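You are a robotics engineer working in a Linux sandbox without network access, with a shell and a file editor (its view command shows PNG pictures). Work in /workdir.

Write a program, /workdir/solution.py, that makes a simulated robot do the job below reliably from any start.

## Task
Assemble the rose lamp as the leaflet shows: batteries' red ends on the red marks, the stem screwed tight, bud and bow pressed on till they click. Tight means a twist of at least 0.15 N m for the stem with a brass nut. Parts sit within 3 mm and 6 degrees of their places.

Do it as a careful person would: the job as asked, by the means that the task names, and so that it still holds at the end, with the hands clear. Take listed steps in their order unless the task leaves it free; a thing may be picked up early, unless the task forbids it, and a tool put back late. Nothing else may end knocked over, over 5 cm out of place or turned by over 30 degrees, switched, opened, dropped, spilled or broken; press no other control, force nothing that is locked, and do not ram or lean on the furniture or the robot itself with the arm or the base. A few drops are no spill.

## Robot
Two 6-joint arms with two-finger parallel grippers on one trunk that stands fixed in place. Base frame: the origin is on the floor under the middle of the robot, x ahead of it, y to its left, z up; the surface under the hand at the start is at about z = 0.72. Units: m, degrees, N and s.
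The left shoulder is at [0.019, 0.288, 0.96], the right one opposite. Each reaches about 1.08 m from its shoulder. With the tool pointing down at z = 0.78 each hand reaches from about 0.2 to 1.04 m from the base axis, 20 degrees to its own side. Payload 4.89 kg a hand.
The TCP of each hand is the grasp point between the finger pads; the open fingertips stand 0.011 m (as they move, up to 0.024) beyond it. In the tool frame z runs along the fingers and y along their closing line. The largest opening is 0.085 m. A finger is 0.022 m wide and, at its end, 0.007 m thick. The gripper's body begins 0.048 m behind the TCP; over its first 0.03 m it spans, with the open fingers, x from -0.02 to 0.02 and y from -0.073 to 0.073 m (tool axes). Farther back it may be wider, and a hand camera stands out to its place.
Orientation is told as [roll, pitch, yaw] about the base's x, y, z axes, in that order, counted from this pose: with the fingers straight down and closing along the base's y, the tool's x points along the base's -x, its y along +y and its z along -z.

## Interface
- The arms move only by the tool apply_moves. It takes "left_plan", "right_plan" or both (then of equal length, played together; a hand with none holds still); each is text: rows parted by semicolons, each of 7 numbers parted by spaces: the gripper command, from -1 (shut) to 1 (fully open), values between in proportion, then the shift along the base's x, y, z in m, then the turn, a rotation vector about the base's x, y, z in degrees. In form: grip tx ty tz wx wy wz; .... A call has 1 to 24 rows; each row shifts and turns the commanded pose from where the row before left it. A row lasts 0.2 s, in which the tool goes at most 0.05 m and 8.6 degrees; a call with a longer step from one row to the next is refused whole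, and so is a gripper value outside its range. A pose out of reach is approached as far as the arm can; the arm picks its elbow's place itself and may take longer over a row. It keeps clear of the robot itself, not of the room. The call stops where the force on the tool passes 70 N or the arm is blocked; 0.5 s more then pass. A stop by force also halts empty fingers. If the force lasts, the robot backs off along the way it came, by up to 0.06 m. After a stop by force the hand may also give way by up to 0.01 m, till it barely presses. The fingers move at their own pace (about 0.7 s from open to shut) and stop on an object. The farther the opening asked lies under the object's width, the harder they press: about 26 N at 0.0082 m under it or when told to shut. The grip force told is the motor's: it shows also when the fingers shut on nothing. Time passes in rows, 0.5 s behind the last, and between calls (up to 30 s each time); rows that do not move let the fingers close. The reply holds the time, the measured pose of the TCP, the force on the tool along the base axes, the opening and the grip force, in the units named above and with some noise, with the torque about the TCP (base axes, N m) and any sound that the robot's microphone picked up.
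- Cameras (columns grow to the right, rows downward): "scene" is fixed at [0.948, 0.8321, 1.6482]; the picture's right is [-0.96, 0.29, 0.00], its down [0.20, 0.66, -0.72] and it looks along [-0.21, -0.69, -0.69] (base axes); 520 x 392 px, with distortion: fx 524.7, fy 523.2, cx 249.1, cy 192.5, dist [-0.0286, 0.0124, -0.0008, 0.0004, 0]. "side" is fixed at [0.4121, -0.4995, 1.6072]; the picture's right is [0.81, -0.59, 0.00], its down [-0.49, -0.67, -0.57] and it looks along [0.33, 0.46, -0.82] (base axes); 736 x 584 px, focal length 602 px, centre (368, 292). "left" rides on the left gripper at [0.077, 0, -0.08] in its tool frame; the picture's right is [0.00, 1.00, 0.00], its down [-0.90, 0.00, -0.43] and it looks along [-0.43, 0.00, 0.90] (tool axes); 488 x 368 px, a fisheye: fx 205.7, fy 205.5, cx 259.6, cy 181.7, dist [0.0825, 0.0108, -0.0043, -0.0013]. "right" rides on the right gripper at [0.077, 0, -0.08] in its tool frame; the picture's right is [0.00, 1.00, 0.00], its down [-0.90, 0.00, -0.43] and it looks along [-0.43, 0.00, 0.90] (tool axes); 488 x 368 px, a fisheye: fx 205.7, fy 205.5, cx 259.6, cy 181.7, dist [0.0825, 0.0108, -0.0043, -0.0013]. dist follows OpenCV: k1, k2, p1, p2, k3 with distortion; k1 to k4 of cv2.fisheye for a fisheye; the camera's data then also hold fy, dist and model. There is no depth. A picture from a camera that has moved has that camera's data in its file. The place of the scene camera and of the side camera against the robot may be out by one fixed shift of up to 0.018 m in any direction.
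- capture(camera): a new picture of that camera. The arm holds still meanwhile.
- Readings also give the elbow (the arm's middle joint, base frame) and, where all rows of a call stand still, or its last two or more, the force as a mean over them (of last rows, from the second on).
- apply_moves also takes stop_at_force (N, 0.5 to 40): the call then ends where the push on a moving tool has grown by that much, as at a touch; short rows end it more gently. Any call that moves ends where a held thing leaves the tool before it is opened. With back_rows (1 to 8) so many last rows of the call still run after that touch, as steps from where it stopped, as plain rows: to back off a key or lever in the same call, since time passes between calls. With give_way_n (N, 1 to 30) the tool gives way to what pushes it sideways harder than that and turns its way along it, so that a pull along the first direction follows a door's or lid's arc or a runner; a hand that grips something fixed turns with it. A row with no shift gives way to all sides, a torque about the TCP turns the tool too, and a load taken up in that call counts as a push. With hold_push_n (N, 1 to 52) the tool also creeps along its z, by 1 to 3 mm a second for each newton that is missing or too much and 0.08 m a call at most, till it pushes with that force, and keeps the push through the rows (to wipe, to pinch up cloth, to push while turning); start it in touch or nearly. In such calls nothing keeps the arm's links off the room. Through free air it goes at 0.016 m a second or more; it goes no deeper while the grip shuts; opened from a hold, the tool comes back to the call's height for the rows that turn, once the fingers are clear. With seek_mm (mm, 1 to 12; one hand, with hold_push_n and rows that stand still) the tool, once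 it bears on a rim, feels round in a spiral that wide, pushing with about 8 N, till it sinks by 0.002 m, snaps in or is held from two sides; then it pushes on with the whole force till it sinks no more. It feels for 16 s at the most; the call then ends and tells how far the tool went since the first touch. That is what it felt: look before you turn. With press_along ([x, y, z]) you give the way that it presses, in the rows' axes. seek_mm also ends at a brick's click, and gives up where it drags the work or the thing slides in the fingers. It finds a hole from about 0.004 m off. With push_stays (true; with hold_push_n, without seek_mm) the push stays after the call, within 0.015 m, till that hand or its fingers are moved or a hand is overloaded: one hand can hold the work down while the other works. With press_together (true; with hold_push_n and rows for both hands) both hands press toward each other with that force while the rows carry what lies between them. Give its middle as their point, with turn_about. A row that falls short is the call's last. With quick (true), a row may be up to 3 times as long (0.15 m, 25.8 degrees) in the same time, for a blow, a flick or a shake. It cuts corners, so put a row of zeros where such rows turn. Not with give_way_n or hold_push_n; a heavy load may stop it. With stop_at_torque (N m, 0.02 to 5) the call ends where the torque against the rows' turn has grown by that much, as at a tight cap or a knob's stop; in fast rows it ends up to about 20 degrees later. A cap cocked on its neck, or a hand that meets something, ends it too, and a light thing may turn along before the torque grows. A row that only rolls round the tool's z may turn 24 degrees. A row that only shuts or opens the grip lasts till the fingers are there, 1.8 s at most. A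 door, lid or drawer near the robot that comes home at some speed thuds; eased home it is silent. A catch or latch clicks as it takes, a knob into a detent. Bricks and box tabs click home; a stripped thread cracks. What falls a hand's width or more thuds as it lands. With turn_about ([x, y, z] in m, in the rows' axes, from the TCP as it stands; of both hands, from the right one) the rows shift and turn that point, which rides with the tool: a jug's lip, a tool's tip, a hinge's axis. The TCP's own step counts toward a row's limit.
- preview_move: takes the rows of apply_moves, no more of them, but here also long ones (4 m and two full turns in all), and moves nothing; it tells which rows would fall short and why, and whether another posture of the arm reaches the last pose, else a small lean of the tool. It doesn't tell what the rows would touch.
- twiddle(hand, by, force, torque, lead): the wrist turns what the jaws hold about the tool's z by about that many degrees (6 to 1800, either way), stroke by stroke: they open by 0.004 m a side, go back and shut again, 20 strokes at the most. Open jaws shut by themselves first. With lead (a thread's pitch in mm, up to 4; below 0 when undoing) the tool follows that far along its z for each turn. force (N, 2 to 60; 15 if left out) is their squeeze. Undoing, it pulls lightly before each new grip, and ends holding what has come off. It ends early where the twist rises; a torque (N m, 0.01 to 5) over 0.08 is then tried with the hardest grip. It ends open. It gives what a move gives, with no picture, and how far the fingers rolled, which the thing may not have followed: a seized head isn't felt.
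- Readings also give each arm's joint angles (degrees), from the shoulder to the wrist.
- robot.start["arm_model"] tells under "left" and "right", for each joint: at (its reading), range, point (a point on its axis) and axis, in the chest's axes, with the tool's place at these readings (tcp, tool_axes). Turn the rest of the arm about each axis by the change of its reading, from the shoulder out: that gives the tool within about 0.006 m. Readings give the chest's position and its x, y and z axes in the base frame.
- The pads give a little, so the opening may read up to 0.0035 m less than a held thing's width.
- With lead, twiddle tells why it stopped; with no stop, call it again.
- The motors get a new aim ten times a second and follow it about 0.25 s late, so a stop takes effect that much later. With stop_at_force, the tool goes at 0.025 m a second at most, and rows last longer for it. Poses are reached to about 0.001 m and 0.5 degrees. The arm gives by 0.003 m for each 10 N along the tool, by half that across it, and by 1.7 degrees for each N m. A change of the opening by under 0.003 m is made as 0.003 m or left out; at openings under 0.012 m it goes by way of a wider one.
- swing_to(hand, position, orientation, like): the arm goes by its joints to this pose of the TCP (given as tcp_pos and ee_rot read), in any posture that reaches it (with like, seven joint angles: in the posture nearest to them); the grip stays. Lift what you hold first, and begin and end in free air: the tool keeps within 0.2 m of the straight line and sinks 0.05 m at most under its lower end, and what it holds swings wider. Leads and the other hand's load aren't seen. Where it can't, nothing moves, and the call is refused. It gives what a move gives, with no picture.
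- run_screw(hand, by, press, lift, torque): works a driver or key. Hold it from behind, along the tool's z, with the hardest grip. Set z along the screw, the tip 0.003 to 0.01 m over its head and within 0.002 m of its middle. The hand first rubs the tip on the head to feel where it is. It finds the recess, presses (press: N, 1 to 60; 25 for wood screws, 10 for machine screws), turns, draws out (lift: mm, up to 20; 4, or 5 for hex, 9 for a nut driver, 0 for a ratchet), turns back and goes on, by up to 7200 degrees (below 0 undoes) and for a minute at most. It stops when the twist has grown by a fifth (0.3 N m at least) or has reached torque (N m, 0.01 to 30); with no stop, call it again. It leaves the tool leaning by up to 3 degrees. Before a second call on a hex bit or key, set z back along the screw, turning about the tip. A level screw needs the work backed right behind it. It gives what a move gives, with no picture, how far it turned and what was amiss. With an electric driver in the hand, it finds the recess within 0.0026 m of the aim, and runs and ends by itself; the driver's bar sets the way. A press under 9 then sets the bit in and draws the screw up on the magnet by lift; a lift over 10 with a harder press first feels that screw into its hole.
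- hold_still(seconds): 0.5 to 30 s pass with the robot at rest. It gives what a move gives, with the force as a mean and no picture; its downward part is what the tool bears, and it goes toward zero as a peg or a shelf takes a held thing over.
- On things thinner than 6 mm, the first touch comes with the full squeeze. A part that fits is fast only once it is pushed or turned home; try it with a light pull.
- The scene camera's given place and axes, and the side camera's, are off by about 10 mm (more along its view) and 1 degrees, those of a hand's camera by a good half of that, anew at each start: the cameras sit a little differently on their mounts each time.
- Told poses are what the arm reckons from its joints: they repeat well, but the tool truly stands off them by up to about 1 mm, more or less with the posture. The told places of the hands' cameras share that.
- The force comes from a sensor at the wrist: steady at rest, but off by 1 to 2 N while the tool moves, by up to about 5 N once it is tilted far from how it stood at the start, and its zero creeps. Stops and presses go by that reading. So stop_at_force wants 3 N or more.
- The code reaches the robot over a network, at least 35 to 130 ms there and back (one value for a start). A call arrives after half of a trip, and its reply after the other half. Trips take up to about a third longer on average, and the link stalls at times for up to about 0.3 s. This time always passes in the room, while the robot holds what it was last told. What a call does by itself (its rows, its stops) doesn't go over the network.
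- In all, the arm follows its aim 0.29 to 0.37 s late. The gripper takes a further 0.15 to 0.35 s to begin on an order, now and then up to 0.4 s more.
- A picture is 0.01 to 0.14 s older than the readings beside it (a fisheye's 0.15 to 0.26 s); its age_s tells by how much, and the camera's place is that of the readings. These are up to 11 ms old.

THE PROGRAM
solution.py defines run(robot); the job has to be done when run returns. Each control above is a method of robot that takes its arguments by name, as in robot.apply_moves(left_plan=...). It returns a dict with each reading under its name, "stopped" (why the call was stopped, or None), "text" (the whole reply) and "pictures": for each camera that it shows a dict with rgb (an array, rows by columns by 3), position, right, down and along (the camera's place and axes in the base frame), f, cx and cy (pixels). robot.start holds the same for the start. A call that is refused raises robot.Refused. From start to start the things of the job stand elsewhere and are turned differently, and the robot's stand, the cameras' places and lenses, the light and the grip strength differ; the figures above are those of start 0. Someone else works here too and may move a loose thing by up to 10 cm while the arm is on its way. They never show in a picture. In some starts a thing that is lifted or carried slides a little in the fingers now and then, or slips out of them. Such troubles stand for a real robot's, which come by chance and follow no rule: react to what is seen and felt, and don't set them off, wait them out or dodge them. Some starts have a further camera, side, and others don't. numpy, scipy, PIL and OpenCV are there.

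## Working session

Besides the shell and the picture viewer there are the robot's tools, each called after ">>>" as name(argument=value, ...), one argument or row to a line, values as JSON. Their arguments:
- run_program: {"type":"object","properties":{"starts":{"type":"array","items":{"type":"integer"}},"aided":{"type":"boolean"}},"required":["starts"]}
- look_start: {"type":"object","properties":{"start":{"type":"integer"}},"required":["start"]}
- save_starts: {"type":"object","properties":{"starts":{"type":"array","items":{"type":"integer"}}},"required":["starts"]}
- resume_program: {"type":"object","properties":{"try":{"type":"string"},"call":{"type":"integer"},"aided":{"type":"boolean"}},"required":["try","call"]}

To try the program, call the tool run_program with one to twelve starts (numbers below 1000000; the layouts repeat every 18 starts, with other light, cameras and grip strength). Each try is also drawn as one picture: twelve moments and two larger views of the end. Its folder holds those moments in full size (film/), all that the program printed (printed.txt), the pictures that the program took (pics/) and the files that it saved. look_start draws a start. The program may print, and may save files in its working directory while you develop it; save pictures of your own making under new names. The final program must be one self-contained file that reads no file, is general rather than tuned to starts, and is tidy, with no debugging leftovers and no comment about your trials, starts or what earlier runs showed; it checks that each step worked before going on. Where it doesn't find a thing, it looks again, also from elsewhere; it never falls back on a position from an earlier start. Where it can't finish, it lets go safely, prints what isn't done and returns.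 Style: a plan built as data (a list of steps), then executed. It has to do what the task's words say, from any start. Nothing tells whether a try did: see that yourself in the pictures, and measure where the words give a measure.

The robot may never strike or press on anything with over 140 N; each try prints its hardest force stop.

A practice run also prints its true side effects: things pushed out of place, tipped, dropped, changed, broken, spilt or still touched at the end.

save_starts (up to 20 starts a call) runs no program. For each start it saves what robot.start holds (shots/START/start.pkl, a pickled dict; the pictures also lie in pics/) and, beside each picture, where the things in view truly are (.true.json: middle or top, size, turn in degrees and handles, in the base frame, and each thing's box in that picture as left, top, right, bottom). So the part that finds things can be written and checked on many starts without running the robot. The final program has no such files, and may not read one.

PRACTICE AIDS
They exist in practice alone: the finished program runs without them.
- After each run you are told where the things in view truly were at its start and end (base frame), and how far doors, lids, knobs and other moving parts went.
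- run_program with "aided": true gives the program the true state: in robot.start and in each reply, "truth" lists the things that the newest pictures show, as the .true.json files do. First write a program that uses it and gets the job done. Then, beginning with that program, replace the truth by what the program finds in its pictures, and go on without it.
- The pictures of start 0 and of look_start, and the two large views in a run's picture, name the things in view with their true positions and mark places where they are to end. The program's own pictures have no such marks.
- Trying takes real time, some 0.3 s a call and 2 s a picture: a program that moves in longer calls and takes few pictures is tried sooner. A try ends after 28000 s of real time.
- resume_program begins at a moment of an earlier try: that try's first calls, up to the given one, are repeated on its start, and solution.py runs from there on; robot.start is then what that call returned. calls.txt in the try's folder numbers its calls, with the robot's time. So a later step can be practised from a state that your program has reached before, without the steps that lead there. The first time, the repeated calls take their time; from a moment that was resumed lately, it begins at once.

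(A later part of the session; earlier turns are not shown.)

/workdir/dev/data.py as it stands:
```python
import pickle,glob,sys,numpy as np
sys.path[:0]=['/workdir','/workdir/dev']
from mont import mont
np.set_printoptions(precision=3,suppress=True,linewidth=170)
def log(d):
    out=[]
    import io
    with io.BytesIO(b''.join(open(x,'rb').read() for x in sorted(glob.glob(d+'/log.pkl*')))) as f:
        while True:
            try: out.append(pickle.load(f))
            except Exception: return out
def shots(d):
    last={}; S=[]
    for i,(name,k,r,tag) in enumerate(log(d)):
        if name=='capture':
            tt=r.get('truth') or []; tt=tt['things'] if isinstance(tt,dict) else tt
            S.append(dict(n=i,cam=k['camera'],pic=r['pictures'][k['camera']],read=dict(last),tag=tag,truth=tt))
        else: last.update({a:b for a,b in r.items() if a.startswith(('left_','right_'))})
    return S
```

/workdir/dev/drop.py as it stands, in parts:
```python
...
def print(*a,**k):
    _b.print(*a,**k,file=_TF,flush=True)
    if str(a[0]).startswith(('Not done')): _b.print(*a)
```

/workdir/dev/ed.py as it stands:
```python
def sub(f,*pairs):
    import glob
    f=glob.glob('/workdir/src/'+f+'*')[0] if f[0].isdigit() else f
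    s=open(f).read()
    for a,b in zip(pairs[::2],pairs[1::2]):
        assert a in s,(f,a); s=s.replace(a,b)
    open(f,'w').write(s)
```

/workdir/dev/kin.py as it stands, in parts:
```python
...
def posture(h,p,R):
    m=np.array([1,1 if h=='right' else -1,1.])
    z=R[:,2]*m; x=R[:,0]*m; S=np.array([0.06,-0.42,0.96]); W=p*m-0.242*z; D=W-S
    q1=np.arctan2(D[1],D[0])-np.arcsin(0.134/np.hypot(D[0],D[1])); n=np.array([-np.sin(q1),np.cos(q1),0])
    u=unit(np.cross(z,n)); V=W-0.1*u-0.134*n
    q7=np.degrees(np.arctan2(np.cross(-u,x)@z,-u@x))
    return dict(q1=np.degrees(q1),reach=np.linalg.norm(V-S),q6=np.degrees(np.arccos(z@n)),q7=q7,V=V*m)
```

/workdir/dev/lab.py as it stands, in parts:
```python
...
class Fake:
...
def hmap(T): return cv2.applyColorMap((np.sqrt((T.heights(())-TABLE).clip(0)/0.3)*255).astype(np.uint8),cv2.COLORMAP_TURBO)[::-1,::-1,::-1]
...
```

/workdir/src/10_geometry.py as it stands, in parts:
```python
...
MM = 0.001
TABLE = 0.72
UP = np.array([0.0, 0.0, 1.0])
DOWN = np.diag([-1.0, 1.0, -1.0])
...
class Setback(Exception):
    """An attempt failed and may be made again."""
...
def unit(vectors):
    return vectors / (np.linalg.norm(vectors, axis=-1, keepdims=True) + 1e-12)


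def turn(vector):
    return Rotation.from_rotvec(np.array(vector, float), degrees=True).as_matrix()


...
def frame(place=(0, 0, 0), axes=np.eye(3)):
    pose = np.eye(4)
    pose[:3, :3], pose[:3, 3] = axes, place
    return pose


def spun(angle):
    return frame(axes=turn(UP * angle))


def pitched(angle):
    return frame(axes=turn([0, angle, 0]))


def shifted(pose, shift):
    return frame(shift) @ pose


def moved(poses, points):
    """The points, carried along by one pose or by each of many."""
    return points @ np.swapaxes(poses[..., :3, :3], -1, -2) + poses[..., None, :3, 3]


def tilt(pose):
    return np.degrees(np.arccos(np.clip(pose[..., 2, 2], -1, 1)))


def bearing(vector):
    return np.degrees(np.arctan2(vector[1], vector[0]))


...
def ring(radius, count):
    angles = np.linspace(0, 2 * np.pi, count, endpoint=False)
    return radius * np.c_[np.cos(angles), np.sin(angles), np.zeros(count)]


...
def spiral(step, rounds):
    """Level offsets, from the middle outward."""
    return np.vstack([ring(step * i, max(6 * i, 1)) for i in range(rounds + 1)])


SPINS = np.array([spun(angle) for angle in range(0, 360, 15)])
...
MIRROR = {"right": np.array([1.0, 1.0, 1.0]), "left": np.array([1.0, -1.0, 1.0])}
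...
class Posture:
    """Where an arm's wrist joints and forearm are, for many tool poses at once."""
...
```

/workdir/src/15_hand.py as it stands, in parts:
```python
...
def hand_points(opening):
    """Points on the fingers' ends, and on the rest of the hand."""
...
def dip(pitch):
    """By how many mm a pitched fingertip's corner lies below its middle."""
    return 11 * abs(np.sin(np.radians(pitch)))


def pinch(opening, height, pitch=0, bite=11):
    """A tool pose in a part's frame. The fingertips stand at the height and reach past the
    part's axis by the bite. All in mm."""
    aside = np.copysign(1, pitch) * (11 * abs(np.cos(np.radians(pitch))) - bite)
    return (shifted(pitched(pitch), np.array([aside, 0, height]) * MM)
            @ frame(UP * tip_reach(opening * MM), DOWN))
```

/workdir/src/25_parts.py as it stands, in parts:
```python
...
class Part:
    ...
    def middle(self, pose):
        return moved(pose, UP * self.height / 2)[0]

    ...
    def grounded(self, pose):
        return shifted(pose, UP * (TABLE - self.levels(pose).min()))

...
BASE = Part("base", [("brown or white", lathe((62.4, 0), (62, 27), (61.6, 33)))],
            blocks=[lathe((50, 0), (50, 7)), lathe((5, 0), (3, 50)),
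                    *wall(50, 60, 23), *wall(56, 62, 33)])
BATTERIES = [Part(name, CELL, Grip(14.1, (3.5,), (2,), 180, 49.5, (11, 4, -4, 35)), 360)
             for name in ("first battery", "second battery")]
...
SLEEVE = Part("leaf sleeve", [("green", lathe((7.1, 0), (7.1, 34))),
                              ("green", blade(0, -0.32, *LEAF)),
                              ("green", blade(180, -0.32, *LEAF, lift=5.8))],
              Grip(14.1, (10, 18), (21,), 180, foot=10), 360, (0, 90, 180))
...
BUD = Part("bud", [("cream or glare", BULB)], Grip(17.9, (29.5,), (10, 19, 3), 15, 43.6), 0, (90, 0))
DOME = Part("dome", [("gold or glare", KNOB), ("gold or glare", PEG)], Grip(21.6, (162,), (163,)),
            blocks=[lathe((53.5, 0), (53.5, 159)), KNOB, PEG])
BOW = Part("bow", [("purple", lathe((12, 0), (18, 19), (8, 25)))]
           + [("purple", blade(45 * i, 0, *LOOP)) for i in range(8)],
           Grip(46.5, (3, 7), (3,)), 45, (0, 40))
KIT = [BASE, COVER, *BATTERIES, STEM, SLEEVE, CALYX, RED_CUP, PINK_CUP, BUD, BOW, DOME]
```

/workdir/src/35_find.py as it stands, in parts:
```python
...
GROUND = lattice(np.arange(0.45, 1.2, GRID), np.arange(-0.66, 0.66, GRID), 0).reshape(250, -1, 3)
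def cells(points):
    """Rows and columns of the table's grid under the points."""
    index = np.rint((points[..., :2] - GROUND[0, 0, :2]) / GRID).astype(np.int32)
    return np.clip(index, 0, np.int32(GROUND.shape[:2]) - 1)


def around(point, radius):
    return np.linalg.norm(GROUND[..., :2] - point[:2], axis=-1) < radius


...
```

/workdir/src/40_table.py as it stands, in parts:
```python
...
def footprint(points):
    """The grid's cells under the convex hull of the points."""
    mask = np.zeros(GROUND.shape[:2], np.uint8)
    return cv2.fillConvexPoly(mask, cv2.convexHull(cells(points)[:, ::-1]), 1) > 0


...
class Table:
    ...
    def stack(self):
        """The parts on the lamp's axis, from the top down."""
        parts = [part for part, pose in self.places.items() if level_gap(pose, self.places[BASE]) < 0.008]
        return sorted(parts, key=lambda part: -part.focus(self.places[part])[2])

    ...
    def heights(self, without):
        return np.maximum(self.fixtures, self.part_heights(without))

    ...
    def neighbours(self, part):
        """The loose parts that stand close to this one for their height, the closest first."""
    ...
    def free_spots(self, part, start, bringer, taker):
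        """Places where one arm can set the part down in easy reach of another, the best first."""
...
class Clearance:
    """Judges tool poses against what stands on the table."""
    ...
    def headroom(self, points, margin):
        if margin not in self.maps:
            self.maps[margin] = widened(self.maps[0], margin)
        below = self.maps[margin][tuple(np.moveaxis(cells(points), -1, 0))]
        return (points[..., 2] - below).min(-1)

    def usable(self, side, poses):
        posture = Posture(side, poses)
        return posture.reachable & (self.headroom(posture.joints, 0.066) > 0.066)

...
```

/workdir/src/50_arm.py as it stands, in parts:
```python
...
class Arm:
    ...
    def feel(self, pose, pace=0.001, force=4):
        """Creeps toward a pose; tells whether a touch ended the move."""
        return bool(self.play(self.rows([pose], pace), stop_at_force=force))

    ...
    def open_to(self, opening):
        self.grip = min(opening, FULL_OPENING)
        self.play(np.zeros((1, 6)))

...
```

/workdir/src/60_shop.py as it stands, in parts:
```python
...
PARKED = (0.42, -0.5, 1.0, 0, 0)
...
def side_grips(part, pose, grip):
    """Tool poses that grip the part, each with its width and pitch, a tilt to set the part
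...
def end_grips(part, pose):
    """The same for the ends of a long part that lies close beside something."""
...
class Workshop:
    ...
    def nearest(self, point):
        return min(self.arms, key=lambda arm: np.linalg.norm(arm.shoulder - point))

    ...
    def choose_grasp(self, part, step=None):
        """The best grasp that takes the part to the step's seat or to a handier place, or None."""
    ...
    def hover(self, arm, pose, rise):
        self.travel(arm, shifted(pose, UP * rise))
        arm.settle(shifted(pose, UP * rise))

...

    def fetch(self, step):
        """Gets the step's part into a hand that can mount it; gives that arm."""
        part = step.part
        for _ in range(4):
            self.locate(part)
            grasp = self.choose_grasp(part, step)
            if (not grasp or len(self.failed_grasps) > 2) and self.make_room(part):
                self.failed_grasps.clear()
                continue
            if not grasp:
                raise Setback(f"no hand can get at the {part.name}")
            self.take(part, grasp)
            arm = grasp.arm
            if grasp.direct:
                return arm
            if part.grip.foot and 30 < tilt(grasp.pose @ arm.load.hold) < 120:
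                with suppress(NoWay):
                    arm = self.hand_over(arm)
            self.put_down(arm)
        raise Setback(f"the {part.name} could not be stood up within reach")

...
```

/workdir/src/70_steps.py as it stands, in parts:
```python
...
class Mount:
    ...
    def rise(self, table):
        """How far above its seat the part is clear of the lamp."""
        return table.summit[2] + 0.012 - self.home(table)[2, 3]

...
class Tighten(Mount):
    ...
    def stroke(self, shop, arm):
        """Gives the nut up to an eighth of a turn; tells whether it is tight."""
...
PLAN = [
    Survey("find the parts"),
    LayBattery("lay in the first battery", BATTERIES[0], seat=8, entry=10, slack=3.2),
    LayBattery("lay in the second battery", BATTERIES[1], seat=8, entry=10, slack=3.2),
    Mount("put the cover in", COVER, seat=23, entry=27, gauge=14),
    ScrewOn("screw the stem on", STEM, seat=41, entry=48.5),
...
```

View /workdir/v/a.png

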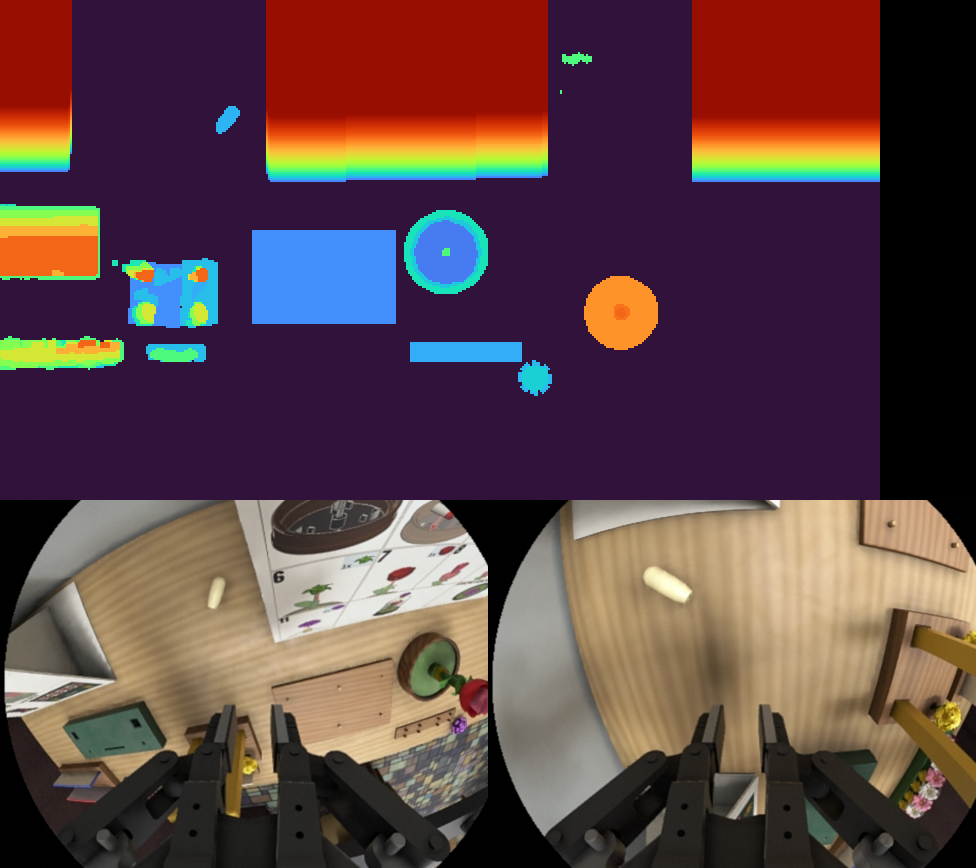

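```bash
cd /workdir; cat > dev/s111.py <<'E'
from lab import *
def shop111():
    start={f'{h}_{k}':v for h in MIRROR for k,v in dict(tcp_pos=np.array(PARKED[:3])*MIRROR[h],ee_rot=[0,0,0],opening=0.085).items()}
    shop=Workshop(Fake(start)); T=shop.table; pl,T.fixtures,T.top=pickle.load(open('dev/t111.pkl','rb'))
    T.places={p:pl[p.name] for p in (BASE,BOW,DOME)}
    T.places[BUD]=frame([1.001,.33,.728],Rotation.from_matrix([[0.078,0.551,0.831],[0.076,0.827,-0.557],[-0.994,0.106,0.023]]).as_matrix())
    return shop
E
./py - <<'E'
from s111 import *
shop=shop111(); T=shop.table
pose=T.places[BUD]; grips=[*side_grips(BUD,pose,BUD.grip),*end_grips(BUD,pose)]
tools,widths,slants,leans,true,costs=map(np.array,zip(*grips)); P=Posture('left',tools); C=Clearance(T,[BUD])
h=C.headroom(P.joints,0.066)
for i in np.argsort(-h-10*P.reachable)[:30:3]: print(round(P.span[i],3),P.reachable[i],round(180-tilt(tools[i])),round(bearing(tools[i][:3,2])),slants[i],widths[i],round(h[i],3),round(P.roll[i]), C.headroom(P.joints[i][:,None],0.066),C.headroom(P.joints[i][:,None],0.045))
print(P.joints[i])
# free tool directions
for az in range(-60,61,15):
    row=[]
    for tl in (0,10,15,20,25,30,35,40):
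        t=shifted(spun(az)@pitched(-tl)@frame(axes=DOWN),[1.019,.318,.74]); p=Posture('left',t)
        row.append(f'{p.span:.3f}/{C.headroom(p.joints,0.066):6.3f}')
    print(az,*row)
E
grep -h -A8 '"gold grooved post"' shots/3/pics/*side.true.json | head -30
```

```text
0.798 True 16 -34 105 0.0179 0.055 37 [0.263 0.22  0.175 0.055 0.055 0.055 0.1   0.24 ] [0.263 0.24  0.24  0.055 0.055 0.055 0.175 0.24 ]
0.79 True 16 -34 105 0.0179 0.055 37 [0.262 0.055 0.055 0.055 0.055 0.055 0.1   0.24 ] [0.262 0.24  0.24  0.055 0.055 0.055 0.205 0.24 ]
0.798 True 16 -34 105 0.0179 0.053 37 [0.26  0.218 0.173 0.053 0.053 0.053 0.098 0.239] [0.26  0.238 0.238 0.053 0.053 0.053 0.173 0.239]
0.791 True 16 -34 105 0.0179 0.053 37 [0.26  0.053 0.053 0.053 0.053 0.053 0.098 0.239] [0.26  0.238 0.238 0.053 0.053 0.053 0.203 0.239]
0.799 True 16 -34 105 0.0179 0.049 37 [0.256 0.214 0.169 0.049 0.049 0.05  0.096 0.236] [0.256 0.234 0.234 0.049 0.049 0.05  0.171 0.236]
0.791 True 16 -34 105 0.0179 0.049 37 [0.256 0.049 0.049 0.049 0.049 0.05  0.096 0.236] [0.256 0.234 0.234 0.049 0.049 0.05  0.201 0.236]
0.772 True 22 8 105 0.0179 0.032 37 [0.12  0.032 0.032 0.032 0.034 0.036 0.174 0.226] [0.229 0.197 0.032 0.032 0.034 0.121 0.224 0.226]
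0.764 True 22 8 105 0.0179 0.031 37 [0.161 0.031 0.031 0.031 0.034 0.036 0.174 0.226] [0.254 0.196 0.031 0.031 0.034 0.081 0.224 0.226]
0.773 True 22 8 105 0.0179 0.029 -143 [0.117 0.029 0.029 0.029 0.032 0.034 0.172 0.225] [0.226 0.194 0.029 0.029 0.032 0.119 0.222 0.225]
0.765 True 22 8 105 0.0179 0.029 -143 [0.151 0.029 0.029 0.029 0.032 0.034 0.172 0.224] [0.251 0.194 0.029 0.029 0.032 0.079 0.222 0.224]
[[0.92  0.306 0.971]
 [0.827 0.303 0.934]
 [0.825 0.37  0.934]
 [0.823 0.457 0.934]
 [0.748 0.436 0.937]
 [0.671 0.434 0.939]
 [0.595 0.432 0.942]
 [0.518 0.43  0.944]]
-60 0.855/-0.018 0.831/ 0.062 0.820/ 0.057 0.809/ 0.048 0.800/ 0.037 0.791/ 0.024 0.784/ 0.010 0.778/-0.006
-45 0.855/-0.018 0.823/ 0.060 0.808/ 0.052 0.794/ 0.040 0.781/ 0.027 0.770/ 0.012 0.760/-0.005 0.753/-0.023
-30 0.855/-0.018 0.817/ 0.058 0.800/ 0.047 0.784/ 0.034 0.769/ 0.019 0.756/ 0.002 0.745/-0.016 0.736/-0.035
-15 0.855/-0.018 0.815/ 0.056 0.796/ 0.044 0.778/ 0.030 0.763/ 0.014 0.749/-0.003 0.737/-0.022 0.728/-0.041
0 0.855/-0.018 0.814/ 0.056 0.796/ 0.043 0.778/ 0.028 0.763/ 0.012 0.749/-0.005 0.738/-0.024 0.729/-0.044
15 0.855/-0.018 0.817/-0.002 0.800/ 0.044 0.784/ 0.029 0.769/ 0.013 0.757/-0.004 0.747/-0.023 0.739/-0.042
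30 0.855/-0.018 0.822/-0.022 0.807/-0.015 0.794/ 0.012 0.782/ 0.017 0.771/ 0.001 0.763/-0.018 0.757/-0.037
45 0.855/-0.018 0.830/-0.022 0.818/-0.026 0.808/-0.030 0.799/-0.013 0.791/ 0.009 0.785/-0.008 0.781/-0.027
60 0.855/-0.018 0.839/-0.022 0.832/-0.026 0.826/-0.033 0.820/-0.041 0.816/-0.048 0.813/-0.042 0.810/-0.030
{"time_s": 0.0, "things": [{"name": "round lamp base", "centre": [0.82, -0.01, 0.745], "size": [0.124, 0.124, 0.05], "yaw": -109.0, "tilt": 0, "foot_top_z": [0.72, 0.77], "box": [381, 257, 465, 341]}, {"name": "white battery with a red end", "centre": [0.711, -0.162, 0.727], "size": [0.05, 0.014, 0.014], "yaw": 75.0, "tilt": 0, "foot_top_z": [0.72, 0.734], "box": [492, 381, 527, 405]}, {"name": "white battery with a red end", "centre": [0.779, -0.146, 0.727], "size": [0.05, 0.014, 0.014], "yaw": -129.0, "tilt": 0, "foot_top_z": [0.72, 0.734], "box": [492, 331, 520, 362]}, {"name": "moss green cover", "centre": [0.944, -0.27, 0.729], "size": [0.107, 0.107, 0.018], "yaw": -9.0, "tilt": 0, "foot_top_z": [0.72, 0.738], "box": [567, 238, 637, 301]}, {"name": "sleeve with two leaves", "centre": [0.647, 0.045, 0.737], "size": [0.082, 0.024, 0.034], "yaw": -81.0, "tilt": 0, "foot_top_z": [0.72, 0.754], "box": [330, 387, 388, 406]}, {"name": "pale green calyx", "centre": [0.664, 0.162, 0.728], "size": [0.044, 0.046, 0.015], "yaw": -175.0, "tilt": 0, "foot_top_z": [0.72, 0.735], "box": [269, 354, 299, 384]}, {"name": "wide red petal cup", "centre": [0.774, 0.164, 0.747], "size": [0.055, 0.055, 0.034], "yaw": 100.0, "tilt": 0, "foot_top_z": [0.73, 0.764], "box": [283, 275, 322, 313]}, {"name": "narrow pink petal cup", "centre": [0.879, 0.178, 0.739], "size": [0.036, 0.036, 0.038], "yaw": -43.0, "tilt": 0, "foot_top_z": [0.72, 0.758], "box": [302, 222, 326, 248]}, {"name":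 "clear dome", "centre": [0.729, -0.273, 0.813], "size": [0.107, 0.107, 0.186], "yaw": -87.0, "tilt": 0, "foot_top_z": [0.72, 0.906], "box": [550, 334, 636, 437]}, {"name": "stem with a brass nut", "centre": [0.664, 0.285, 0.728], "size": [0.026, 0.026, 0.085], "yaw": 156.0, "tilt": 98, "foot_top_z": [0.707, 0.75], "box": [187, 320, 217, 376]}, {"name": "cream light bud", "centre": [0.868, 0.35, 0.729], "size": [0.018, 0.018, 0.044], "yaw": 166.0, "tilt": 90, "foot_top_z": [0.719, 0.739], "box": [206, 217, 224, 233]}, {"name": "purple rosette bow", "centre": [0.631, -0.144, 0.732], "size": [0.046, 0.046, 0.025], "yaw": 159.0, "tilt": 0, "foot_top_z": [0.72, 0.745], "box": [470, 425, 506, 461]}, {"name": "gold grooved post", "centre": [0.785, 0.355, 0.812], "size": [0.018, 0.018, 0.173], "yaw": -180.0, "tilt": 0, "foot_top_z": [0.726, 0.899], "box": [152, 208, 195, 271]}, {"name": "yellow posy", "centre": [0.73, 0.355, 0.754], "size": [0.036, 0.034, 0.056], "yaw": -90.0, "tilt": 0, "foot_top_z": [0.726, 0.782], "box": [158, 278, 182, 301]}, {"name": "gold grooved post", "centre": [0.785, 0.435, 0.812], "size": [0.018, 0.018, 0.173], "yaw": -180.0, "tilt": 0, "foot_top_z": [0.726, 0.899], "box": [114, 208, 147, 260]}, {"name": "yellow posy", "centre": [0.73, 0.435, 0.754], "size": [0.036, 0.034, 0.056], "yaw": -90.0, "tilt": 0, "foot_top_z": [0.726, 0.782], "box": [108, 266, 132, 289]}]}
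```

```bash
cd /workdir; for d in runs/059_*; do echo $d; grep -A6 DROP $d/trace.txt | grep "DROP\|locate\|not found" | sed 's/| err.*//' | awk '/DROP/{printf "\n%s -> ", $0; f=1; next} f{printf "%s", $0; f=0}' | sed 's/  */ /g' ; echo; done; echo; grep -l "slipped out" runs/0[3-5][0-8]*/trace.txt runs/039*/trace.txt runs/049*/trace.txt 2>/dev/null | while read f; do echo $f; grep -B4 -A3 "slipped out" $f | grep "locate\|slipped\|took\|sight" | sed 's/| err.*//; s/  */ /g' | tr '\n' ';' | cut -c1-330; echo; done
```

```text
runs/059_start102

 88 DROP first battery [ 0.7227 -0.3194 0.7918] tilt 0 -> 114 locate first battery [ 0.6875 -0.3289 0.7267] tilt 0 
 185 DROP second battery [ 0.6738 -0.4381 0.888 ] tilt 0 -> Setback at 'lay in the second battery': the second battery was not found.
runs/059_start105

 140 DROP second battery [ 0.6909 -0.1421 0.8214] tilt 0 -> 166 locate second battery [ 0.7438 -0.189 0.7417] tilt 21 
 264 DROP cover [ 0.8255 -0.1634 0.8343] tilt 0 -> 287 locate cover [ 0.839 -0.1464 0.7502] tilt 24 
 382 DROP stem [0.8378 0.0626 0.869 ] tilt 99 -> 412 locate stem [0.759 0.061 0.7402] tilt 99 
 556 DROP leaf sleeve [ 0.6883 -0.1291 0.856 ] tilt 0 -> 581 locate leaf sleeve [ 0.6547 -0.2013 0.7322] tilt 75 
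 725 DROP calyx [ 0.7474 -0.0755 0.8745] tilt 0 -> Setback at 'slide the calyx on': the calyx was not found.
 835 DROP red cup [0.8037 0.1695 0.8022] tilt 0 -> Setback at 'slide the calyx on': the calyx was not found.
runs/059_start90

 87 DROP first battery [ 0.5916 -0.1231 0.7952] tilt 10 -> 116 locate first battery [ 0.5873 -0.1211 0.7305] tilt 10 
 227 DROP second battery [ 0.7114 -0.1314 0.7889] tilt 0 -> 
 315 DROP stem [ 0.8468 -0.1477 0.7486] tilt 98 -> 338 locate stem [ 0.8515 -0.1475 0.7287] tilt 99 
 594 DROP leaf sleeve [0.613 0.0644 0.803 ] tilt 0 -> 620 locate leaf sleeve [0.5827 0.0456 0.7307] tilt 81 
 772 DROP calyx [ 0.6606 -0.0433 0.8184] tilt 6 -> Setback at 'slide the calyx on': the calyx was not found.
runs/059_start93

 90 DROP first battery [ 0.7377 -0.1144 0.7945] tilt 0 -> 119 locate first battery [ 0.7401 -0.0958 0.7267] tilt 0 
 250 DROP cover [ 0.9439 -0.2707 0.7689] tilt 0 -> 275 locate cover [ 0.9441 -0.2683 0.729 ] tilt 0 
 346 DROP stem [0.697 0.1964 0.8006] tilt 86 -> 372 locate stem [0.675 0.1506 0.7287] tilt 99 
 553 DROP leaf sleeve [ 0.8001 -0.0609 0.9005] tilt 0 -> Setback at 'slide the leaf sleeve on': the leaf sleeve was not found.
runs/059_start96

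 83 DROP first battery [ 0.6895 -0.0467 0.7466] tilt 0 -> 109 locate first battery [ 0.6923 -0.0508 0.7267] tilt 0 
 213 DROP second battery [0.6188 0.1681 0.7919] tilt 0 -> 245 locate second battery [0.6187 0.1676 0.7267] tilt 0 
 399 DROP stem [0.6469 0.1424 0.8319] tilt 0 -> 425 locate stem [0.7496 0.112 0.7393] tilt 99 
runs/059_start99

 85 DROP first battery [ 0.8477 -0.1297 0.7961] tilt 2 -> 111 locate first battery [ 0.8452 -0.115 0.7267] tilt 0 
 182 DROP second battery [ 0.7991 -0.2026 0.7987] tilt 0 -> 
 225 DROP cover [ 0.8292 -0.2127 0.8334] tilt 0 -> 248 locate cover [ 0.841 -0.1891 0.755 ] tilt 30 
 382 DROP stem [ 0.6166 -0.0448 0.798 ] tilt 92 -> Setback at 'screw the stem on': the stem was not found.

runs/033_start11/trace.txt
 173 locate cover [ 0.8951 -0.2514 0.729 ] tilt 0 ; 185 took 0.0269 seen-hold [-0.5 0.3 -0. ];Setback at 'put the cover in': the cover slipped out of the fingers.; 204 locate cover [ 0.8957 -0.2506 0.729 ] tilt 0 ; 216 took 0.0269 seen-hold [-1. -0.1 -0. ];

runs/037_start6/trace.txt
 64 sight base [ 0.7515 -0.0013 0.745 ] tilt 0 ; 73 locate first battery [ 0.6898 -0.0467 0.7267] tilt 0 ; 88 took 0.0127 seen-hold [ 0.9 -1.2 0.3];Setback at 'lay in the first battery': the first battery slipped out of the fingers.; 99 sight base [ 0.7512 -0.0009 0.745 ] tilt 0 ; 108 locate first battery [ 0.6602 -0.0413 0.7267

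runs/038_start11/trace.txt
 238 took 0.0066 seen-hold [-2.8 -0.7 -1.1];Setback at 'screw the stem on': the stem slipped out of the fingers.; 257 locate stem [0.8039 0.2151 0.7339] tilt 88 ; 269 took 0.0066 seen-hold [0.5 0.2 0.3];

runs/038_start4/trace.txt
 125 locate first battery [ 0.8819 -0.1805 0.7267] tilt 0 ;Setback at 'lay in the first battery': the first battery slipped out of the fingers.; 140 sight base [ 0.8307 -0.0825 0.745 ] tilt 0 ; 158 locate first battery [ 0.882 -0.1808 0.7267] tilt 0 ;

runs/038_start7/trace.txt
 231 locate stem [0.7692 0.097 0.7393] tilt 98 ;Setback at 'screw the stem on': the stem slipped out of the fingers.; 267 locate stem [0.759 0.0713 0.7391] tilt 99 ; 282 took 0.0066 seen-hold [ 2.7 -0.7 -1.9]; 607 locate calyx [0.865 0.0613 0.7284] tilt 8 ;Setback at 'slide the calyx on': the calyx slipped out of the fingers.; 6

runs/040_start11/trace.txt
 1043 locate dome [ 0.7563 -0.3181 0.813 ] tilt 0 ; 1056 took 0.0218 seen-hold [-0.4 -0.6 -0.1];Setback at 'put the dome on': the dome slipped out of the fingers.; 1076 locate dome [ 0.7563 -0.318 0.813 ] tilt 0 ; 1089 took 0.0211 seen-hold [-0.4 0.2 -0.1];

runs/041_start17/trace.txt
 107 locate leaf sleeve [ 0.6309 -0.2645 0.737 ] tilt 0 ; 120 took 0.0105 seen-hold [ 2.9 -0.7 3.4];Setback at 'drop leaf sleeve': the leaf sleeve slipped out of the fingers.; 143 locate leaf sleeve [ 0.6408 -0.2611 0.7308] tilt 81 ; 274 locate calyx [ 0.7055 -0.0898 0.7276] tilt 180 ; 289 took 0.0459 seen-hold [-6.2 1.9 6.2];Se

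runs/044_start17/trace.txt
 525 locate calyx [0.6054 0.0741 0.7275] tilt 0 ; 541 took 0.0459 seen-hold [-0.2 0.3 -0.4];Setback at 'drop calyx': the calyx slipped out of the fingers.; 573 locate calyx [0.5677 0.0754 0.7279] tilt 179 ; 588 took 0.0459 seen-hold [-0.5 0.5 0.4];

runs/045_start36/trace.txt
 661 locate calyx [ 0.6584 -0.2973 0.7275] tilt 0 ;Setback at 'slide the calyx on': the calyx slipped out of the fingers.; 693 locate calyx [ 0.6585 -0.3048 0.7275] tilt 0 ; 708 took 0.046 seen-hold [-1.1 0.6 0.6];

runs/045_start51/trace.txt
 582 sight cover [ 0.7453 -0.1583 0.7528] tilt 0 ;Setback at 'slide the calyx on': the calyx slipped out of the fingers.; 598 sight cover [ 0.7458 -0.1581 0.7528] tilt 0 ;

runs/050_start51/trace.txt
 202 took 0.046 seen-hold [-4.7 -0.2 3. ];Setback at 'slide the calyx on': the calyx slipped out of the fingers.;

runs/051_start66/trace.txt
 883 locate dome [ 0.7747 -0.466 0.813 ] tilt 0 ; 896 took 0.0216 seen-hold [-0.3 0. -0. ];Setback at 'put the dome on': the dome slipped out of the fingers.;

runs/051_start70/trace.txt
 444 locate calyx [0.7775 0.3573 0.7373] tilt 0 ; 456 took 0.0435 seen-hold [-0.3 -0.1 0. ];Setback at 'slide the calyx on': the calyx slipped out of the fingers.; 480 locate calyx [0.8959 0.4685 0.7278] tilt 179 ; 492 took 0.046 seen-hold [-0.5 0.4 -0.2]; 578 locate calyx [0.6079 0.3207 0.7277] tilt 179 ; 590 took 0.046 seen-ho

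runs/053_start21/trace.txt
 69 locate dome [ 0.7292 -0.2728 0.813 ] tilt 0 ; 82 took 0.0221 seen-hold [-0.2 -0.2 0. ];Setback at 'topple': the dome slipped out of the fingers.;

runs/057_start83/trace.txt
 871 locate bud [0.763 0.2195 0.7376] tilt 91 ; 883 took 0.0176 seen-hold [-0.8 0.7 0.4];Setback at 'press the bud on': the bud slipped out of the fingers.; 908 locate bud [0.7275 0.1339 0.7287] tilt 89 ; 920 took 0.0176 seen-hold [ 0.5 -1.3 -0.6];

runs/058_start84/trace.txt
 191 locate second battery [ 0.67 -0.3264 0.7267] tilt 0 ; 203 took 0.0141 seen-hold [-0.4 0. 0. ];Setback at 'lay in the second battery': the second battery slipped out of the fingers.; 209 sight base [ 0.8003 -0.1905 0.745 ] tilt 0 ; 228 locate second battery [ 0.8789 -0.227 0.7267] tilt 0 ;

runs/058_start88/trace.txt
 124 sight base [0.7539 0.0707 0.745 ] tilt 0 ; 133 locate second battery [0.5964 0.3825 0.7267] tilt 0 ;Setback at 'lay in the second battery': the second battery slipped out of the fingers.; 150 sight base [0.7542 0.0702 0.745 ] tilt 0 ; 168 locate second battery [0.5971 0.3826 0.7267] tilt 0 ;

runs/039_start14/trace.txt
 270 locate stem [0.9215 0.2433 0.7285] tilt 98 ; 282 took 0.0067 seen-hold [ 0.7 0.1 -0.1];Setback at 'screw the stem on': the stem slipped out of the fingers.; 301 locate stem [0.9277 0.2324 0.7284] tilt 98 ; 313 took 0.0067 seen-hold [-0.5 -0.2 -0.1];

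runs/039_start3/trace.txt
 64 sight base [ 0.8208 -0.0093 0.745 ] tilt 0 ; 73 locate first battery [ 0.7113 -0.161 0.7267] tilt 0 ;Setback at 'lay in the first battery': the first battery slipped out of the fingers.; 94 sight base [ 0.8206 -0.0082 0.745 ] tilt 0 ; 112 locate first battery [ 0.7115 -0.1595 0.7267] tilt 0 ; 127 took 0.0141 seen-hold [-1.5 

runs/039_start4/trace.txt
 215 locate cover [ 0.9095 -0.3466 0.729 ] tilt 0 ; 227 took 0.0281 seen-hold [-0.7 -0.1 -0. ];Setback at 'put the cover in': the cover slipped out of the fingers.; 255 locate cover [ 0.9643 -0.3053 0.729 ] tilt 0 ; 267 took 0.0275 seen-hold [-0.8 -0. 0. ];
```

```bash
cd /workdir; cat > dev/mc.py <<'E'
from lab import *
import sys
N={p.name:p for p in KIT}
def shop_at(d,k):
    st=pickle.load(open(f'{d}/state{k}.pkl','rb'))
    start={f'{h}_{k}':v for h in MIRROR for k,v in dict(tcp_pos=np.array(PARKED[:3])*MIRROR[h],ee_rot=[0,0,0],opening=0.085).items()}
    shop=Workshop(Fake(start)); T=shop.table
    T.places={N[n]:v for n,v in st['places'].items()}; T.lamp=[N[n] for n in st['lamp']]; T.fixtures=st['fixtures'].astype(float).round(5); T.top=st['top']
    return shop
def cases(half=None,n=4):
    for j,d in enumerate(sorted(glob.glob('runs/05[678]_*'))):
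        if half is not None and j%2!=half: continue
        rng=np.random.default_rng(j)
        for k in (1,2,3,4,6,7,8,9,10,12):
            shop=shop_at(d,k-1); T=shop.table; part=PLAN[k].part; home=part.middle(T.places[part]); H=T.heights([part]); c=0
            for _ in range(200):
                lean=rng.choice(part.rests); p=spun(rng.uniform(0,360))@pitched(lean)@spun(rng.choice([90,270]) if part is SLEEVE else 0)
                p=part.grounded(shifted(p,home+rng.normal(0,0.07,3)*[1,1,0]-part.middle(p))); f=footprint(moved(p,part.points))
                if np.ptp(H[f])>0.001 or H[f].max()>TABLE+0.011 or not T.top[f].all(): continue
                T.places[part]=shifted(p,UP*(H[f].max()-TABLE)); yield d,k,shop,part,lean
                c+=1
                if c==n: break
if __name__=='__main__':
    tot=0
    for d,k,shop,part,lean in cases(int(sys.argv[1])):
        tot+=1; T=shop.table
        try: g=shop.choose_grasp(part,PLAN[k])
        except Exception as e: g=None; print('exc',e)
        if not g:
            nb=T.neighbours(part); saved=dict(T.places)
            for o in nb: del T.places[o]
            try: g=nb and shop.choose_grasp(part,PLAN[k])
            except Exception: g=None
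            T.places=saved
            if not g: print(d[-7:],k,part.name,lean,part.middle(T.places[part]),round(bearing(T.places[part][:3,0 if part in BATTERIES else 2])),flush=True)
    print('total',tot)
E
time (OMP_NUM_THREADS=1 ./py dev/mc.py 0 > /tmp/m0 & OMP_NUM_THREADS=1 ./py dev/mc.py 1 > /tmp/m1; wait); cat /tmp/m0 /tmp/m1 | sort -k2,2n
```

```text
start81 1 first battery 0 [ 0.868 -0.279  0.727] 101
start76 6 leaf sleeve 180 [0.93  0.079 0.737] 155
start84 6 leaf sleeve 180 [1.016 0.204 0.737] -115
start88 6 leaf sleeve 0 [0.92  0.425 0.737] 0
start88 6 leaf sleeve 180 [0.988 0.442 0.737] 100
start83 9 pink cup 80 [ 0.798 -0.117  0.735] -90
start75 10 bud 0 [0.745 0.387 0.752] 0
start89 10 bud 0 [0.685 0.31  0.752] 0
start73 12 bow 40 [ 0.79  -0.127  0.737] -168
total 360
total 360
real	5m15.967s
user	10m7.811s
sys	0m7.854s
```

```bash
cd /workdir; ./py - <<'E'
from ed import sub
sub('15','''    """Where an arm's wrist joints and forearm are, for many tool poses at once."""
''','''    """Where an arm's wrist joints and forearm are, for many tool poses at once."""
    bulks = np.array([66, 66, 52, 52, 52, 52, 52, 52]) * MM     # the room that each spot needs
''','''        self.joints = np.stack(joints, -2) * mirror
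''','''        self.underside = np.stack(joints, -2) * mirror - self.bulks[:, None] * UP
''')
sub('40','''(self.headroom(posture.joints, 0.066) > 0.066)''','''(self.headroom(posture.underside, 0.066) > 0)''')
E
grep -n "usable" src/*.py; ./py - <<'E'
from lab import *
from mc import shop_at
for d in sorted(glob.glob('runs/05[678]_*')):
    T=shop_at(d,0).table; k=int(d.split('start')[1])%18
    tt=[t for f in glob.glob(f'shots/{k}/pics/*.true.json') for t in json.load(open(f))['things'] if 'post' in t['name']]
    print(d[-7:],sorted({(tuple(t['centre'][:2]),float(T.fixtures[around(np.array(t['centre']),0.015)].max())) for t in tt}))
E
```

```text
src/40_table.py:200:    def usable(self, side, poses):
src/40_table.py:213:        airy = self.usable(arm.side, poses)
src/40_table.py:224:        usable = self.usable(side, poses) & Posture(side, shifted(poses, UP * rise)).reachable
src/40_table.py:225:        costs = np.where(usable, 0.3 * (Posture(side, poses).roll / 180) ** 2, np.inf)
src/40_table.py:228:        fingers, body = moved(poses[usable], fingers), moved(poses[usable], body)
src/40_table.py:232:            costs[usable] += price * np.clip(depth / 0.003, 0, 1)
src/40_table.py:235:        costs[usable] += np.where(blocked, np.inf, 0)
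start72 [((0.735, 0.255), 0.905), ((0.735, 0.335), 0.905)]
start73 [((0.785, 0.355), 0.905)]
start74 [((0.785, 0.305), 0.905), ((0.785, 0.385), 0.905)]
start75 [((0.785, 0.355), 0.905), ((0.785, 0.435), 0.905)]
start76 [((0.835, 0.305), 0.905), ((0.835, 0.385), 0.905)]
start77 [((0.735, 0.355), 0.905), ((0.735, 0.435), 0.905)]
start78 [((0.735, 0.355), 0.905), ((0.735, 0.435), 0.905)]
start79 [((0.785, 0.255), 0.905), ((0.785, 0.335), 0.905)]
start80 [((0.785, 0.355), 0.905)]
start81 [((0.735, 0.205), 0.905), ((0.735, 0.285), 0.905)]
start82 [((0.785, 0.255), 0.905), ((0.785, 0.335), 0.905)]
start83 [((0.835, 0.305), 0.905), ((0.835, 0.385), 0.905)]
start84 [((0.785, 0.205), 0.905), ((0.785, 0.285), 0.905)]
start85 [((0.785, 0.305), 0.905)]
start86 [((0.785, 0.305), 0.905)]
start87 [((0.735, 0.255), 0.905), ((0.735, 0.335), 0.905)]
start88 [((0.735, 0.455), 0.905)]
start89 [((0.735, 0.255), 0.905), ((0.735, 0.335), 0.905)]Traceback (most recent call last):
  File "<stdin>", line 2, in <module>
  File "/workdir/dev/ed.py", line 6, in sub
    assert a in s,(f,a); s=s.replace(a,b)
           ^^^^^^
AssertionError: ('/workdir/src/15_hand.py', '    """Where an arm\'s wrist joints and forearm are, for many tool poses at once."""\n')
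```

```bash
cd /workdir; ./py - <<'E'
from ed import sub
sub('40','''    def usable(self, side, poses):
        posture = Posture(side, poses)
        return posture.reachable & (self.headroom(posture.joints, 0.066) > 0.066)
''','''    def usable(self, side, poses, forearm=0.066):
        """Whether the arm gets there with room under its wrist, and so much under its forearm."""
        posture = Posture(side, poses)
        underside = posture.joints - np.outer([0.066] * 2 + [forearm] * 6, UP)
        return posture.reachable & (self.headroom(underside, 0.066) > 0)
''','''        usable = self.usable(side, poses) & Posture(side, shifted(poses, UP * rise)).reachable
        costs = np.where(usable, 0.3 * (Posture(side, poses).roll / 180) ** 2, np.inf)
''','''        usable = self.usable(side, poses, 0.051) & Posture(side, shifted(poses, UP * rise)).reachable
        costs = np.where(usable, 0.3 * (Posture(side, poses).roll / 180) ** 2, np.inf)
        costs += 12 * ~self.usable(side, poses)
''')
E
./py - <<'E'
from s111 import *
shop=shop111(); g=shop.choose_grasp(BUD,PLAN[10]); print(g and (g.arm.side,180-tilt(g.pose),g.lean))
from mc import cases
import mc
bad={('start81',1),('start76',6),('start84',6),('start88',6),('start83',9),('start75',10),('start89',10),('start73',12)}
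ims=[]
for d,k,shop,part,lean in cases():
    if (d[-7:],k) in bad and not shop.choose_grasp(part,mc.PLAN[k]):
        T=shop.table; m=part.middle(T.places[part]); print(d[-7:],part.name,lean,m,[p.name for p in T.neighbours(part)])
        im=np.ascontiguousarray(hmap(T)); c=cells(m); cv2.circle(im,(439-int(c[1]),249-int(c[0])),14,(255,255,255),1); ims.append(im)
while len(ims)%3: ims.append(ims[0]*0)
cv2.imwrite('v/a.png',np.vstack([np.hstack(ims[i:i+3]) for i in range(0,len(ims),3)])[...,::-1])
E
```

```text
None
start73 bow 40 [ 0.79  -0.127  0.737] []
start75 bud 0 [0.745 0.387 0.752] []
start76 leaf sleeve 180 [0.93  0.079 0.737] []
start83 pink cup 80 [ 0.798 -0.117  0.735] ['bow']
start84 leaf sleeve 180 [1.016 0.204 0.737] []
start89 bud 0 [0.685 0.31  0.752] []
```

View /workdir/v/a.png

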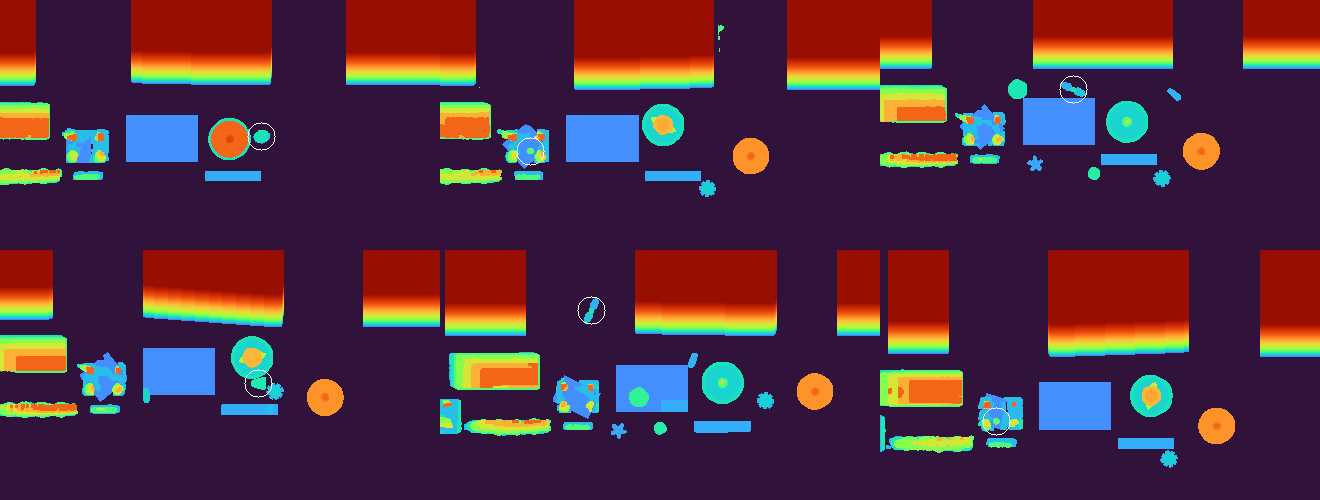

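```bash
cd /workdir; ./py - <<'E'
from s111 import *
shop=shop111(); T=shop.table
pose=T.places[BUD]; grips=[*side_grips(BUD,pose,BUD.grip),*end_grips(BUD,pose)]
tools,widths,slants,leans,true,costs=map(np.array,zip(*grips)); P=Posture('left',tools); C=Clearance(T,[BUD])
for i in np.flatnonzero(C.usable('left',tools,0.045)):
    f,b=hand_points(widths[i]+0.004); B=moved(tools[i],b); h=C.headroom(B[:,None],0.006); 
    print(round(180-tilt(tools[i])),slants[i],round(P.roll[i]),C.usable('left',tools[i:i+1],0.051),C.costs('left',tools[i:i+1],widths[i],0.004,0.03),h.min().round(3),b[h.argmin()],B[h.argmin()])
print(GROUND[T.fixtures>0.9][:,1][abs(GROUND[T.fixtures>0.9][:,1]-0.2)<0.08].max())
E
```

```text
16 105 37 [False] [inf] -0.093 [-0.019 -0.065 -0.057] [0.986 0.262 0.804]
16 105 37 [ True] [inf] -0.089 [-0.019 -0.065 -0.057] [0.986 0.262 0.808]
16 105 37 [ True] [inf] -0.078 [-0.019 -0.065 -0.057] [0.985 0.262 0.81 ]
16 105 -143 [False] [inf] -0.093 [ 0.019  0.065 -0.057] [0.986 0.262 0.804]
16 105 -143 [ True] [inf] -0.089 [ 0.019  0.065 -0.057] [0.986 0.262 0.808]
16 105 -143 [ True] [inf] -0.078 [ 0.019  0.065 -0.057] [0.985 0.262 0.81 ]
0.2580000000000008
```

```bash
cd /workdir; ./py - <<'E'
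from ed import sub
sub('60','''    def fetch(self, step):''','''    def rake(self, part):
        """Draws a part that no hand can grip toward open ground, with the shut fingertips."""
        pose, clearance = self.table.places[part], Clearance(self.table, [part])
        points, middle = moved(pose, part.points), part.middle(pose)
        arm, strokes = self.nearest(middle), []
        goal = self.table.free_spots(part, middle, arm, self.fitter)[0]
        axis = unit(np.cross(middle - arm.shoulder, UP))
        leans = [frame(UP * (dip(lean) + 3) * MM, turn(axis * lean)) for lean in range(0, 29, 7)]
        hands = np.concatenate([lean @ SPINS @ pinch(0, 0) for lean in leans])
        for way in ring(1, 16):
            if clearance.headroom(points + 0.03 * way, 0) > -0.004:
                behind = middle + way * (((points - middle) @ way).min() - 0.016)
                starts = shifted(hands, [*behind[:2], points[:, 2].min()])
                costs = (Clearance(self.table).costs(arm.side, starts, 0, 0, 0.05)
                         + clearance.costs(arm.side, shifted(starts, 0.05 * way), 0, 0, 0.05)
                         - 10 * way @ unit((goal - middle) * [1, 1, 0]))
                strokes += [stroke for stroke in zip(costs, starts, itertools.repeat(way))
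                            if np.isfinite(stroke[0])]
        if strokes:
            _, start, way = min(strokes, key=lambda stroke: stroke[0])
            arm.open_to(0)
            self.hover(arm, start, 0.05)
            if not arm.feel(start, 0.002, 5):
                arm.feel(shifted(start, 0.05 * way), 0.002, 5)
            arm.rise(0.05)

    def fetch(self, step):''','''            if not grasp:
                raise Setback(f"no hand''','''            if not grasp:
                self.rake(part)
                raise Setback(f"no hand''')
E
./py - <<'E'
from s111 import *
def dry(shop,part):
    out=[]
    shop.hover=lambda a,p,r:out.append((a.side,p[:3,3].round(3),round(180-tilt(p)),round(bearing(p[:3,1]))))
    for a in shop.arms: a.open_to=a.rise=lambda x:0; a.feel=lambda p,*x:out.append(p[:3,3].round(3))
    t=time.time(); shop.rake(part); print(part.name,part.middle(shop.table.places[part]),out[::2],round(time.time()-t,1))
dry(shop111(),BUD)
import mc
bad={('start76',6),('start84',6),('start83',9),('start75',10),('start89',10),('start73',12)}
for d,k,shop,part,lean in mc.cases():
    if (d[-7:],k) in bad and not shop.choose_grasp(part,mc.PLAN[k]): dry(shop,part)
E
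```

```text
bud [1.019 0.318 0.728] [] 0.6
bow [ 0.79  -0.127  0.737] [('right', array([ 0.745, -0.117,  0.75 ]), 28, 147), array([ 0.791, -0.136,  0.75 ])] 0.8
bud [0.745 0.387 0.752] [] 0.6
leaf sleeve [0.93  0.079 0.737] [('left', array([0.949, 0.132, 0.748]), 7, 75), array([0.93 , 0.086, 0.748])] 0.7
pink cup [ 0.798 -0.117  0.735] [('right', array([ 0.808, -0.157,  0.749]), 14, 91), array([ 0.789, -0.111,  0.749])] 0.3
leaf sleeve [1.016 0.204 0.737] [] 0.5
bud [0.685 0.31  0.752] [] 0.3
```

```bash
cd /workdir; ./py - <<'E'
from ed import sub
sub('60','''        axis = unit(np.cross(middle - arm.shoulder, UP))
        leans = [frame(UP * (dip(lean) + 3) * MM, turn(axis * lean)) for lean in range(0, 29, 7)]
''','''        leans = [frame(UP * (dip(np.linalg.norm(lean)) + 3) * MM, turn(lean)) for lean in spiral(7, 4)]
''')
E
cat > dev/dry.py <<'E'
from s111 import *
def dry(shop,part):
    out=[]
    shop.hover=lambda a,p,r:out.append((a.side,p[:3,3].round(3),round(180-tilt(p)),round(bearing(p[:3,1]))))
    for a in shop.arms: a.open_to=a.rise=lambda x:0; a.feel=lambda p,*x:out.append(p[:3,3].round(3))
    t=time.time(); shop.rake(part); print(part.name,part.middle(shop.table.places[part]),out[::2],round(time.time()-t,1))
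dry(shop111(),BUD)
import mc
bad={('start76',6),('start84',6),('start83',9),('start75',10),('start89',10),('start73',12)}
for d,k,shop,part,lean in mc.cases():
    if (d[-7:],k) in bad and not shop.choose_grasp(part,mc.PLAN[k]): dry(shop,part)
E
./py dev/dry.py
```

```text
bud [1.019 0.318 0.728] [] 0.9
bow [ 0.79  -0.127  0.737] [('right', array([ 0.75 , -0.122,  0.75 ]), 28, 177), array([ 0.796, -0.141,  0.75 ])] 4.9
bud [0.745 0.387 0.752] [] 4.6
leaf sleeve [0.93  0.079 0.737] [('left', array([0.94 , 0.034, 0.75 ]), 21, 46), array([0.921, 0.08 , 0.75 ])] 2.5
pink cup [ 0.798 -0.117  0.735] [('right', array([ 0.808, -0.161,  0.75 ]), 21, 92), array([ 0.789, -0.115,  0.75 ])] 2.3
leaf sleeve [1.016 0.204 0.737] [] 0.7
bud [0.685 0.31  0.752] [] 2.0
```

```bash
cd /workdir; ./py - <<'E'
from s111 import *
shop=shop111(); T=shop.table; part=BUD; pose=T.places[BUD]; C=Clearance(T,[BUD]); C2=Clearance(T)
points, middle = moved(pose, part.points), part.middle(pose)
leans = [frame(UP * (dip(np.linalg.norm(lean)) + 3) * MM, turn(lean)) for lean in spiral(7, 4)]
hands = np.concatenate([lean @ SPINS @ pinch(0, 0) for lean in leans])
for way in ring(1,16):
    behind = middle + way * (((points - middle) @ way).min() - 0.016)
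    starts = shifted(hands, [*behind[:2], points[:, 2].min()]); ends=shifted(starts,0.05*way)
    a,b=C2.costs('left',starts,0,0,0.05),C.costs('left',ends,0,0,0.05)
    print(round(bearing(way)),behind,C.headroom(points + 0.03 * way, 0).round(3),Posture('left',starts).reachable.sum(),C.usable('left',starts,0.051).sum(),C.usable('left',ends,0.051).sum(),np.isfinite(a).sum(),np.isfinite(b).sum(),np.isfinite(a+b).sum())
E
```

```text
0 [0.982 0.318 0.728] -0.0 578 111 22 41 0 0
23 [0.989 0.305 0.728] -0.0 534 88 22 44 0 0
45 [1.    0.299 0.728] -0.0 491 89 22 30 0 0
68 [1.009 0.293 0.728] -0.0 449 66 44 23 30 0
90 [1.019 0.285 0.728] -0.0 338 22 22 0 18 0
112 [1.033 0.284 0.728] -0.0 293 0 0 0 0 0
135 [1.046 0.291 0.728] -0.0 204 0 44 0 0 0
158 [1.054 0.303 0.728] -0.0 201 0 66 0 44 0
180 [1.055 0.318 0.728] -0.0 198 0 66 0 55 0
-158 [1.049 0.33  0.728] -0.0 198 0 66 0 49 0
-135 [1.038 0.337 0.728] -0.0 286 0 89 0 33 0
-113 [1.029 0.342 0.728] -0.0 330 44 89 34 18 0
-90 [1.019 0.35  0.728] -0.0 397 44 22 30 0 0
-67 [1.005 0.352 0.728] -0.0 485 110 22 80 0 0
-45 [0.992 0.345 0.728] -0.0 553 110 22 96 1 0
-23 [0.984 0.333 0.728] -0.0 575 66 22 36 0 0
```

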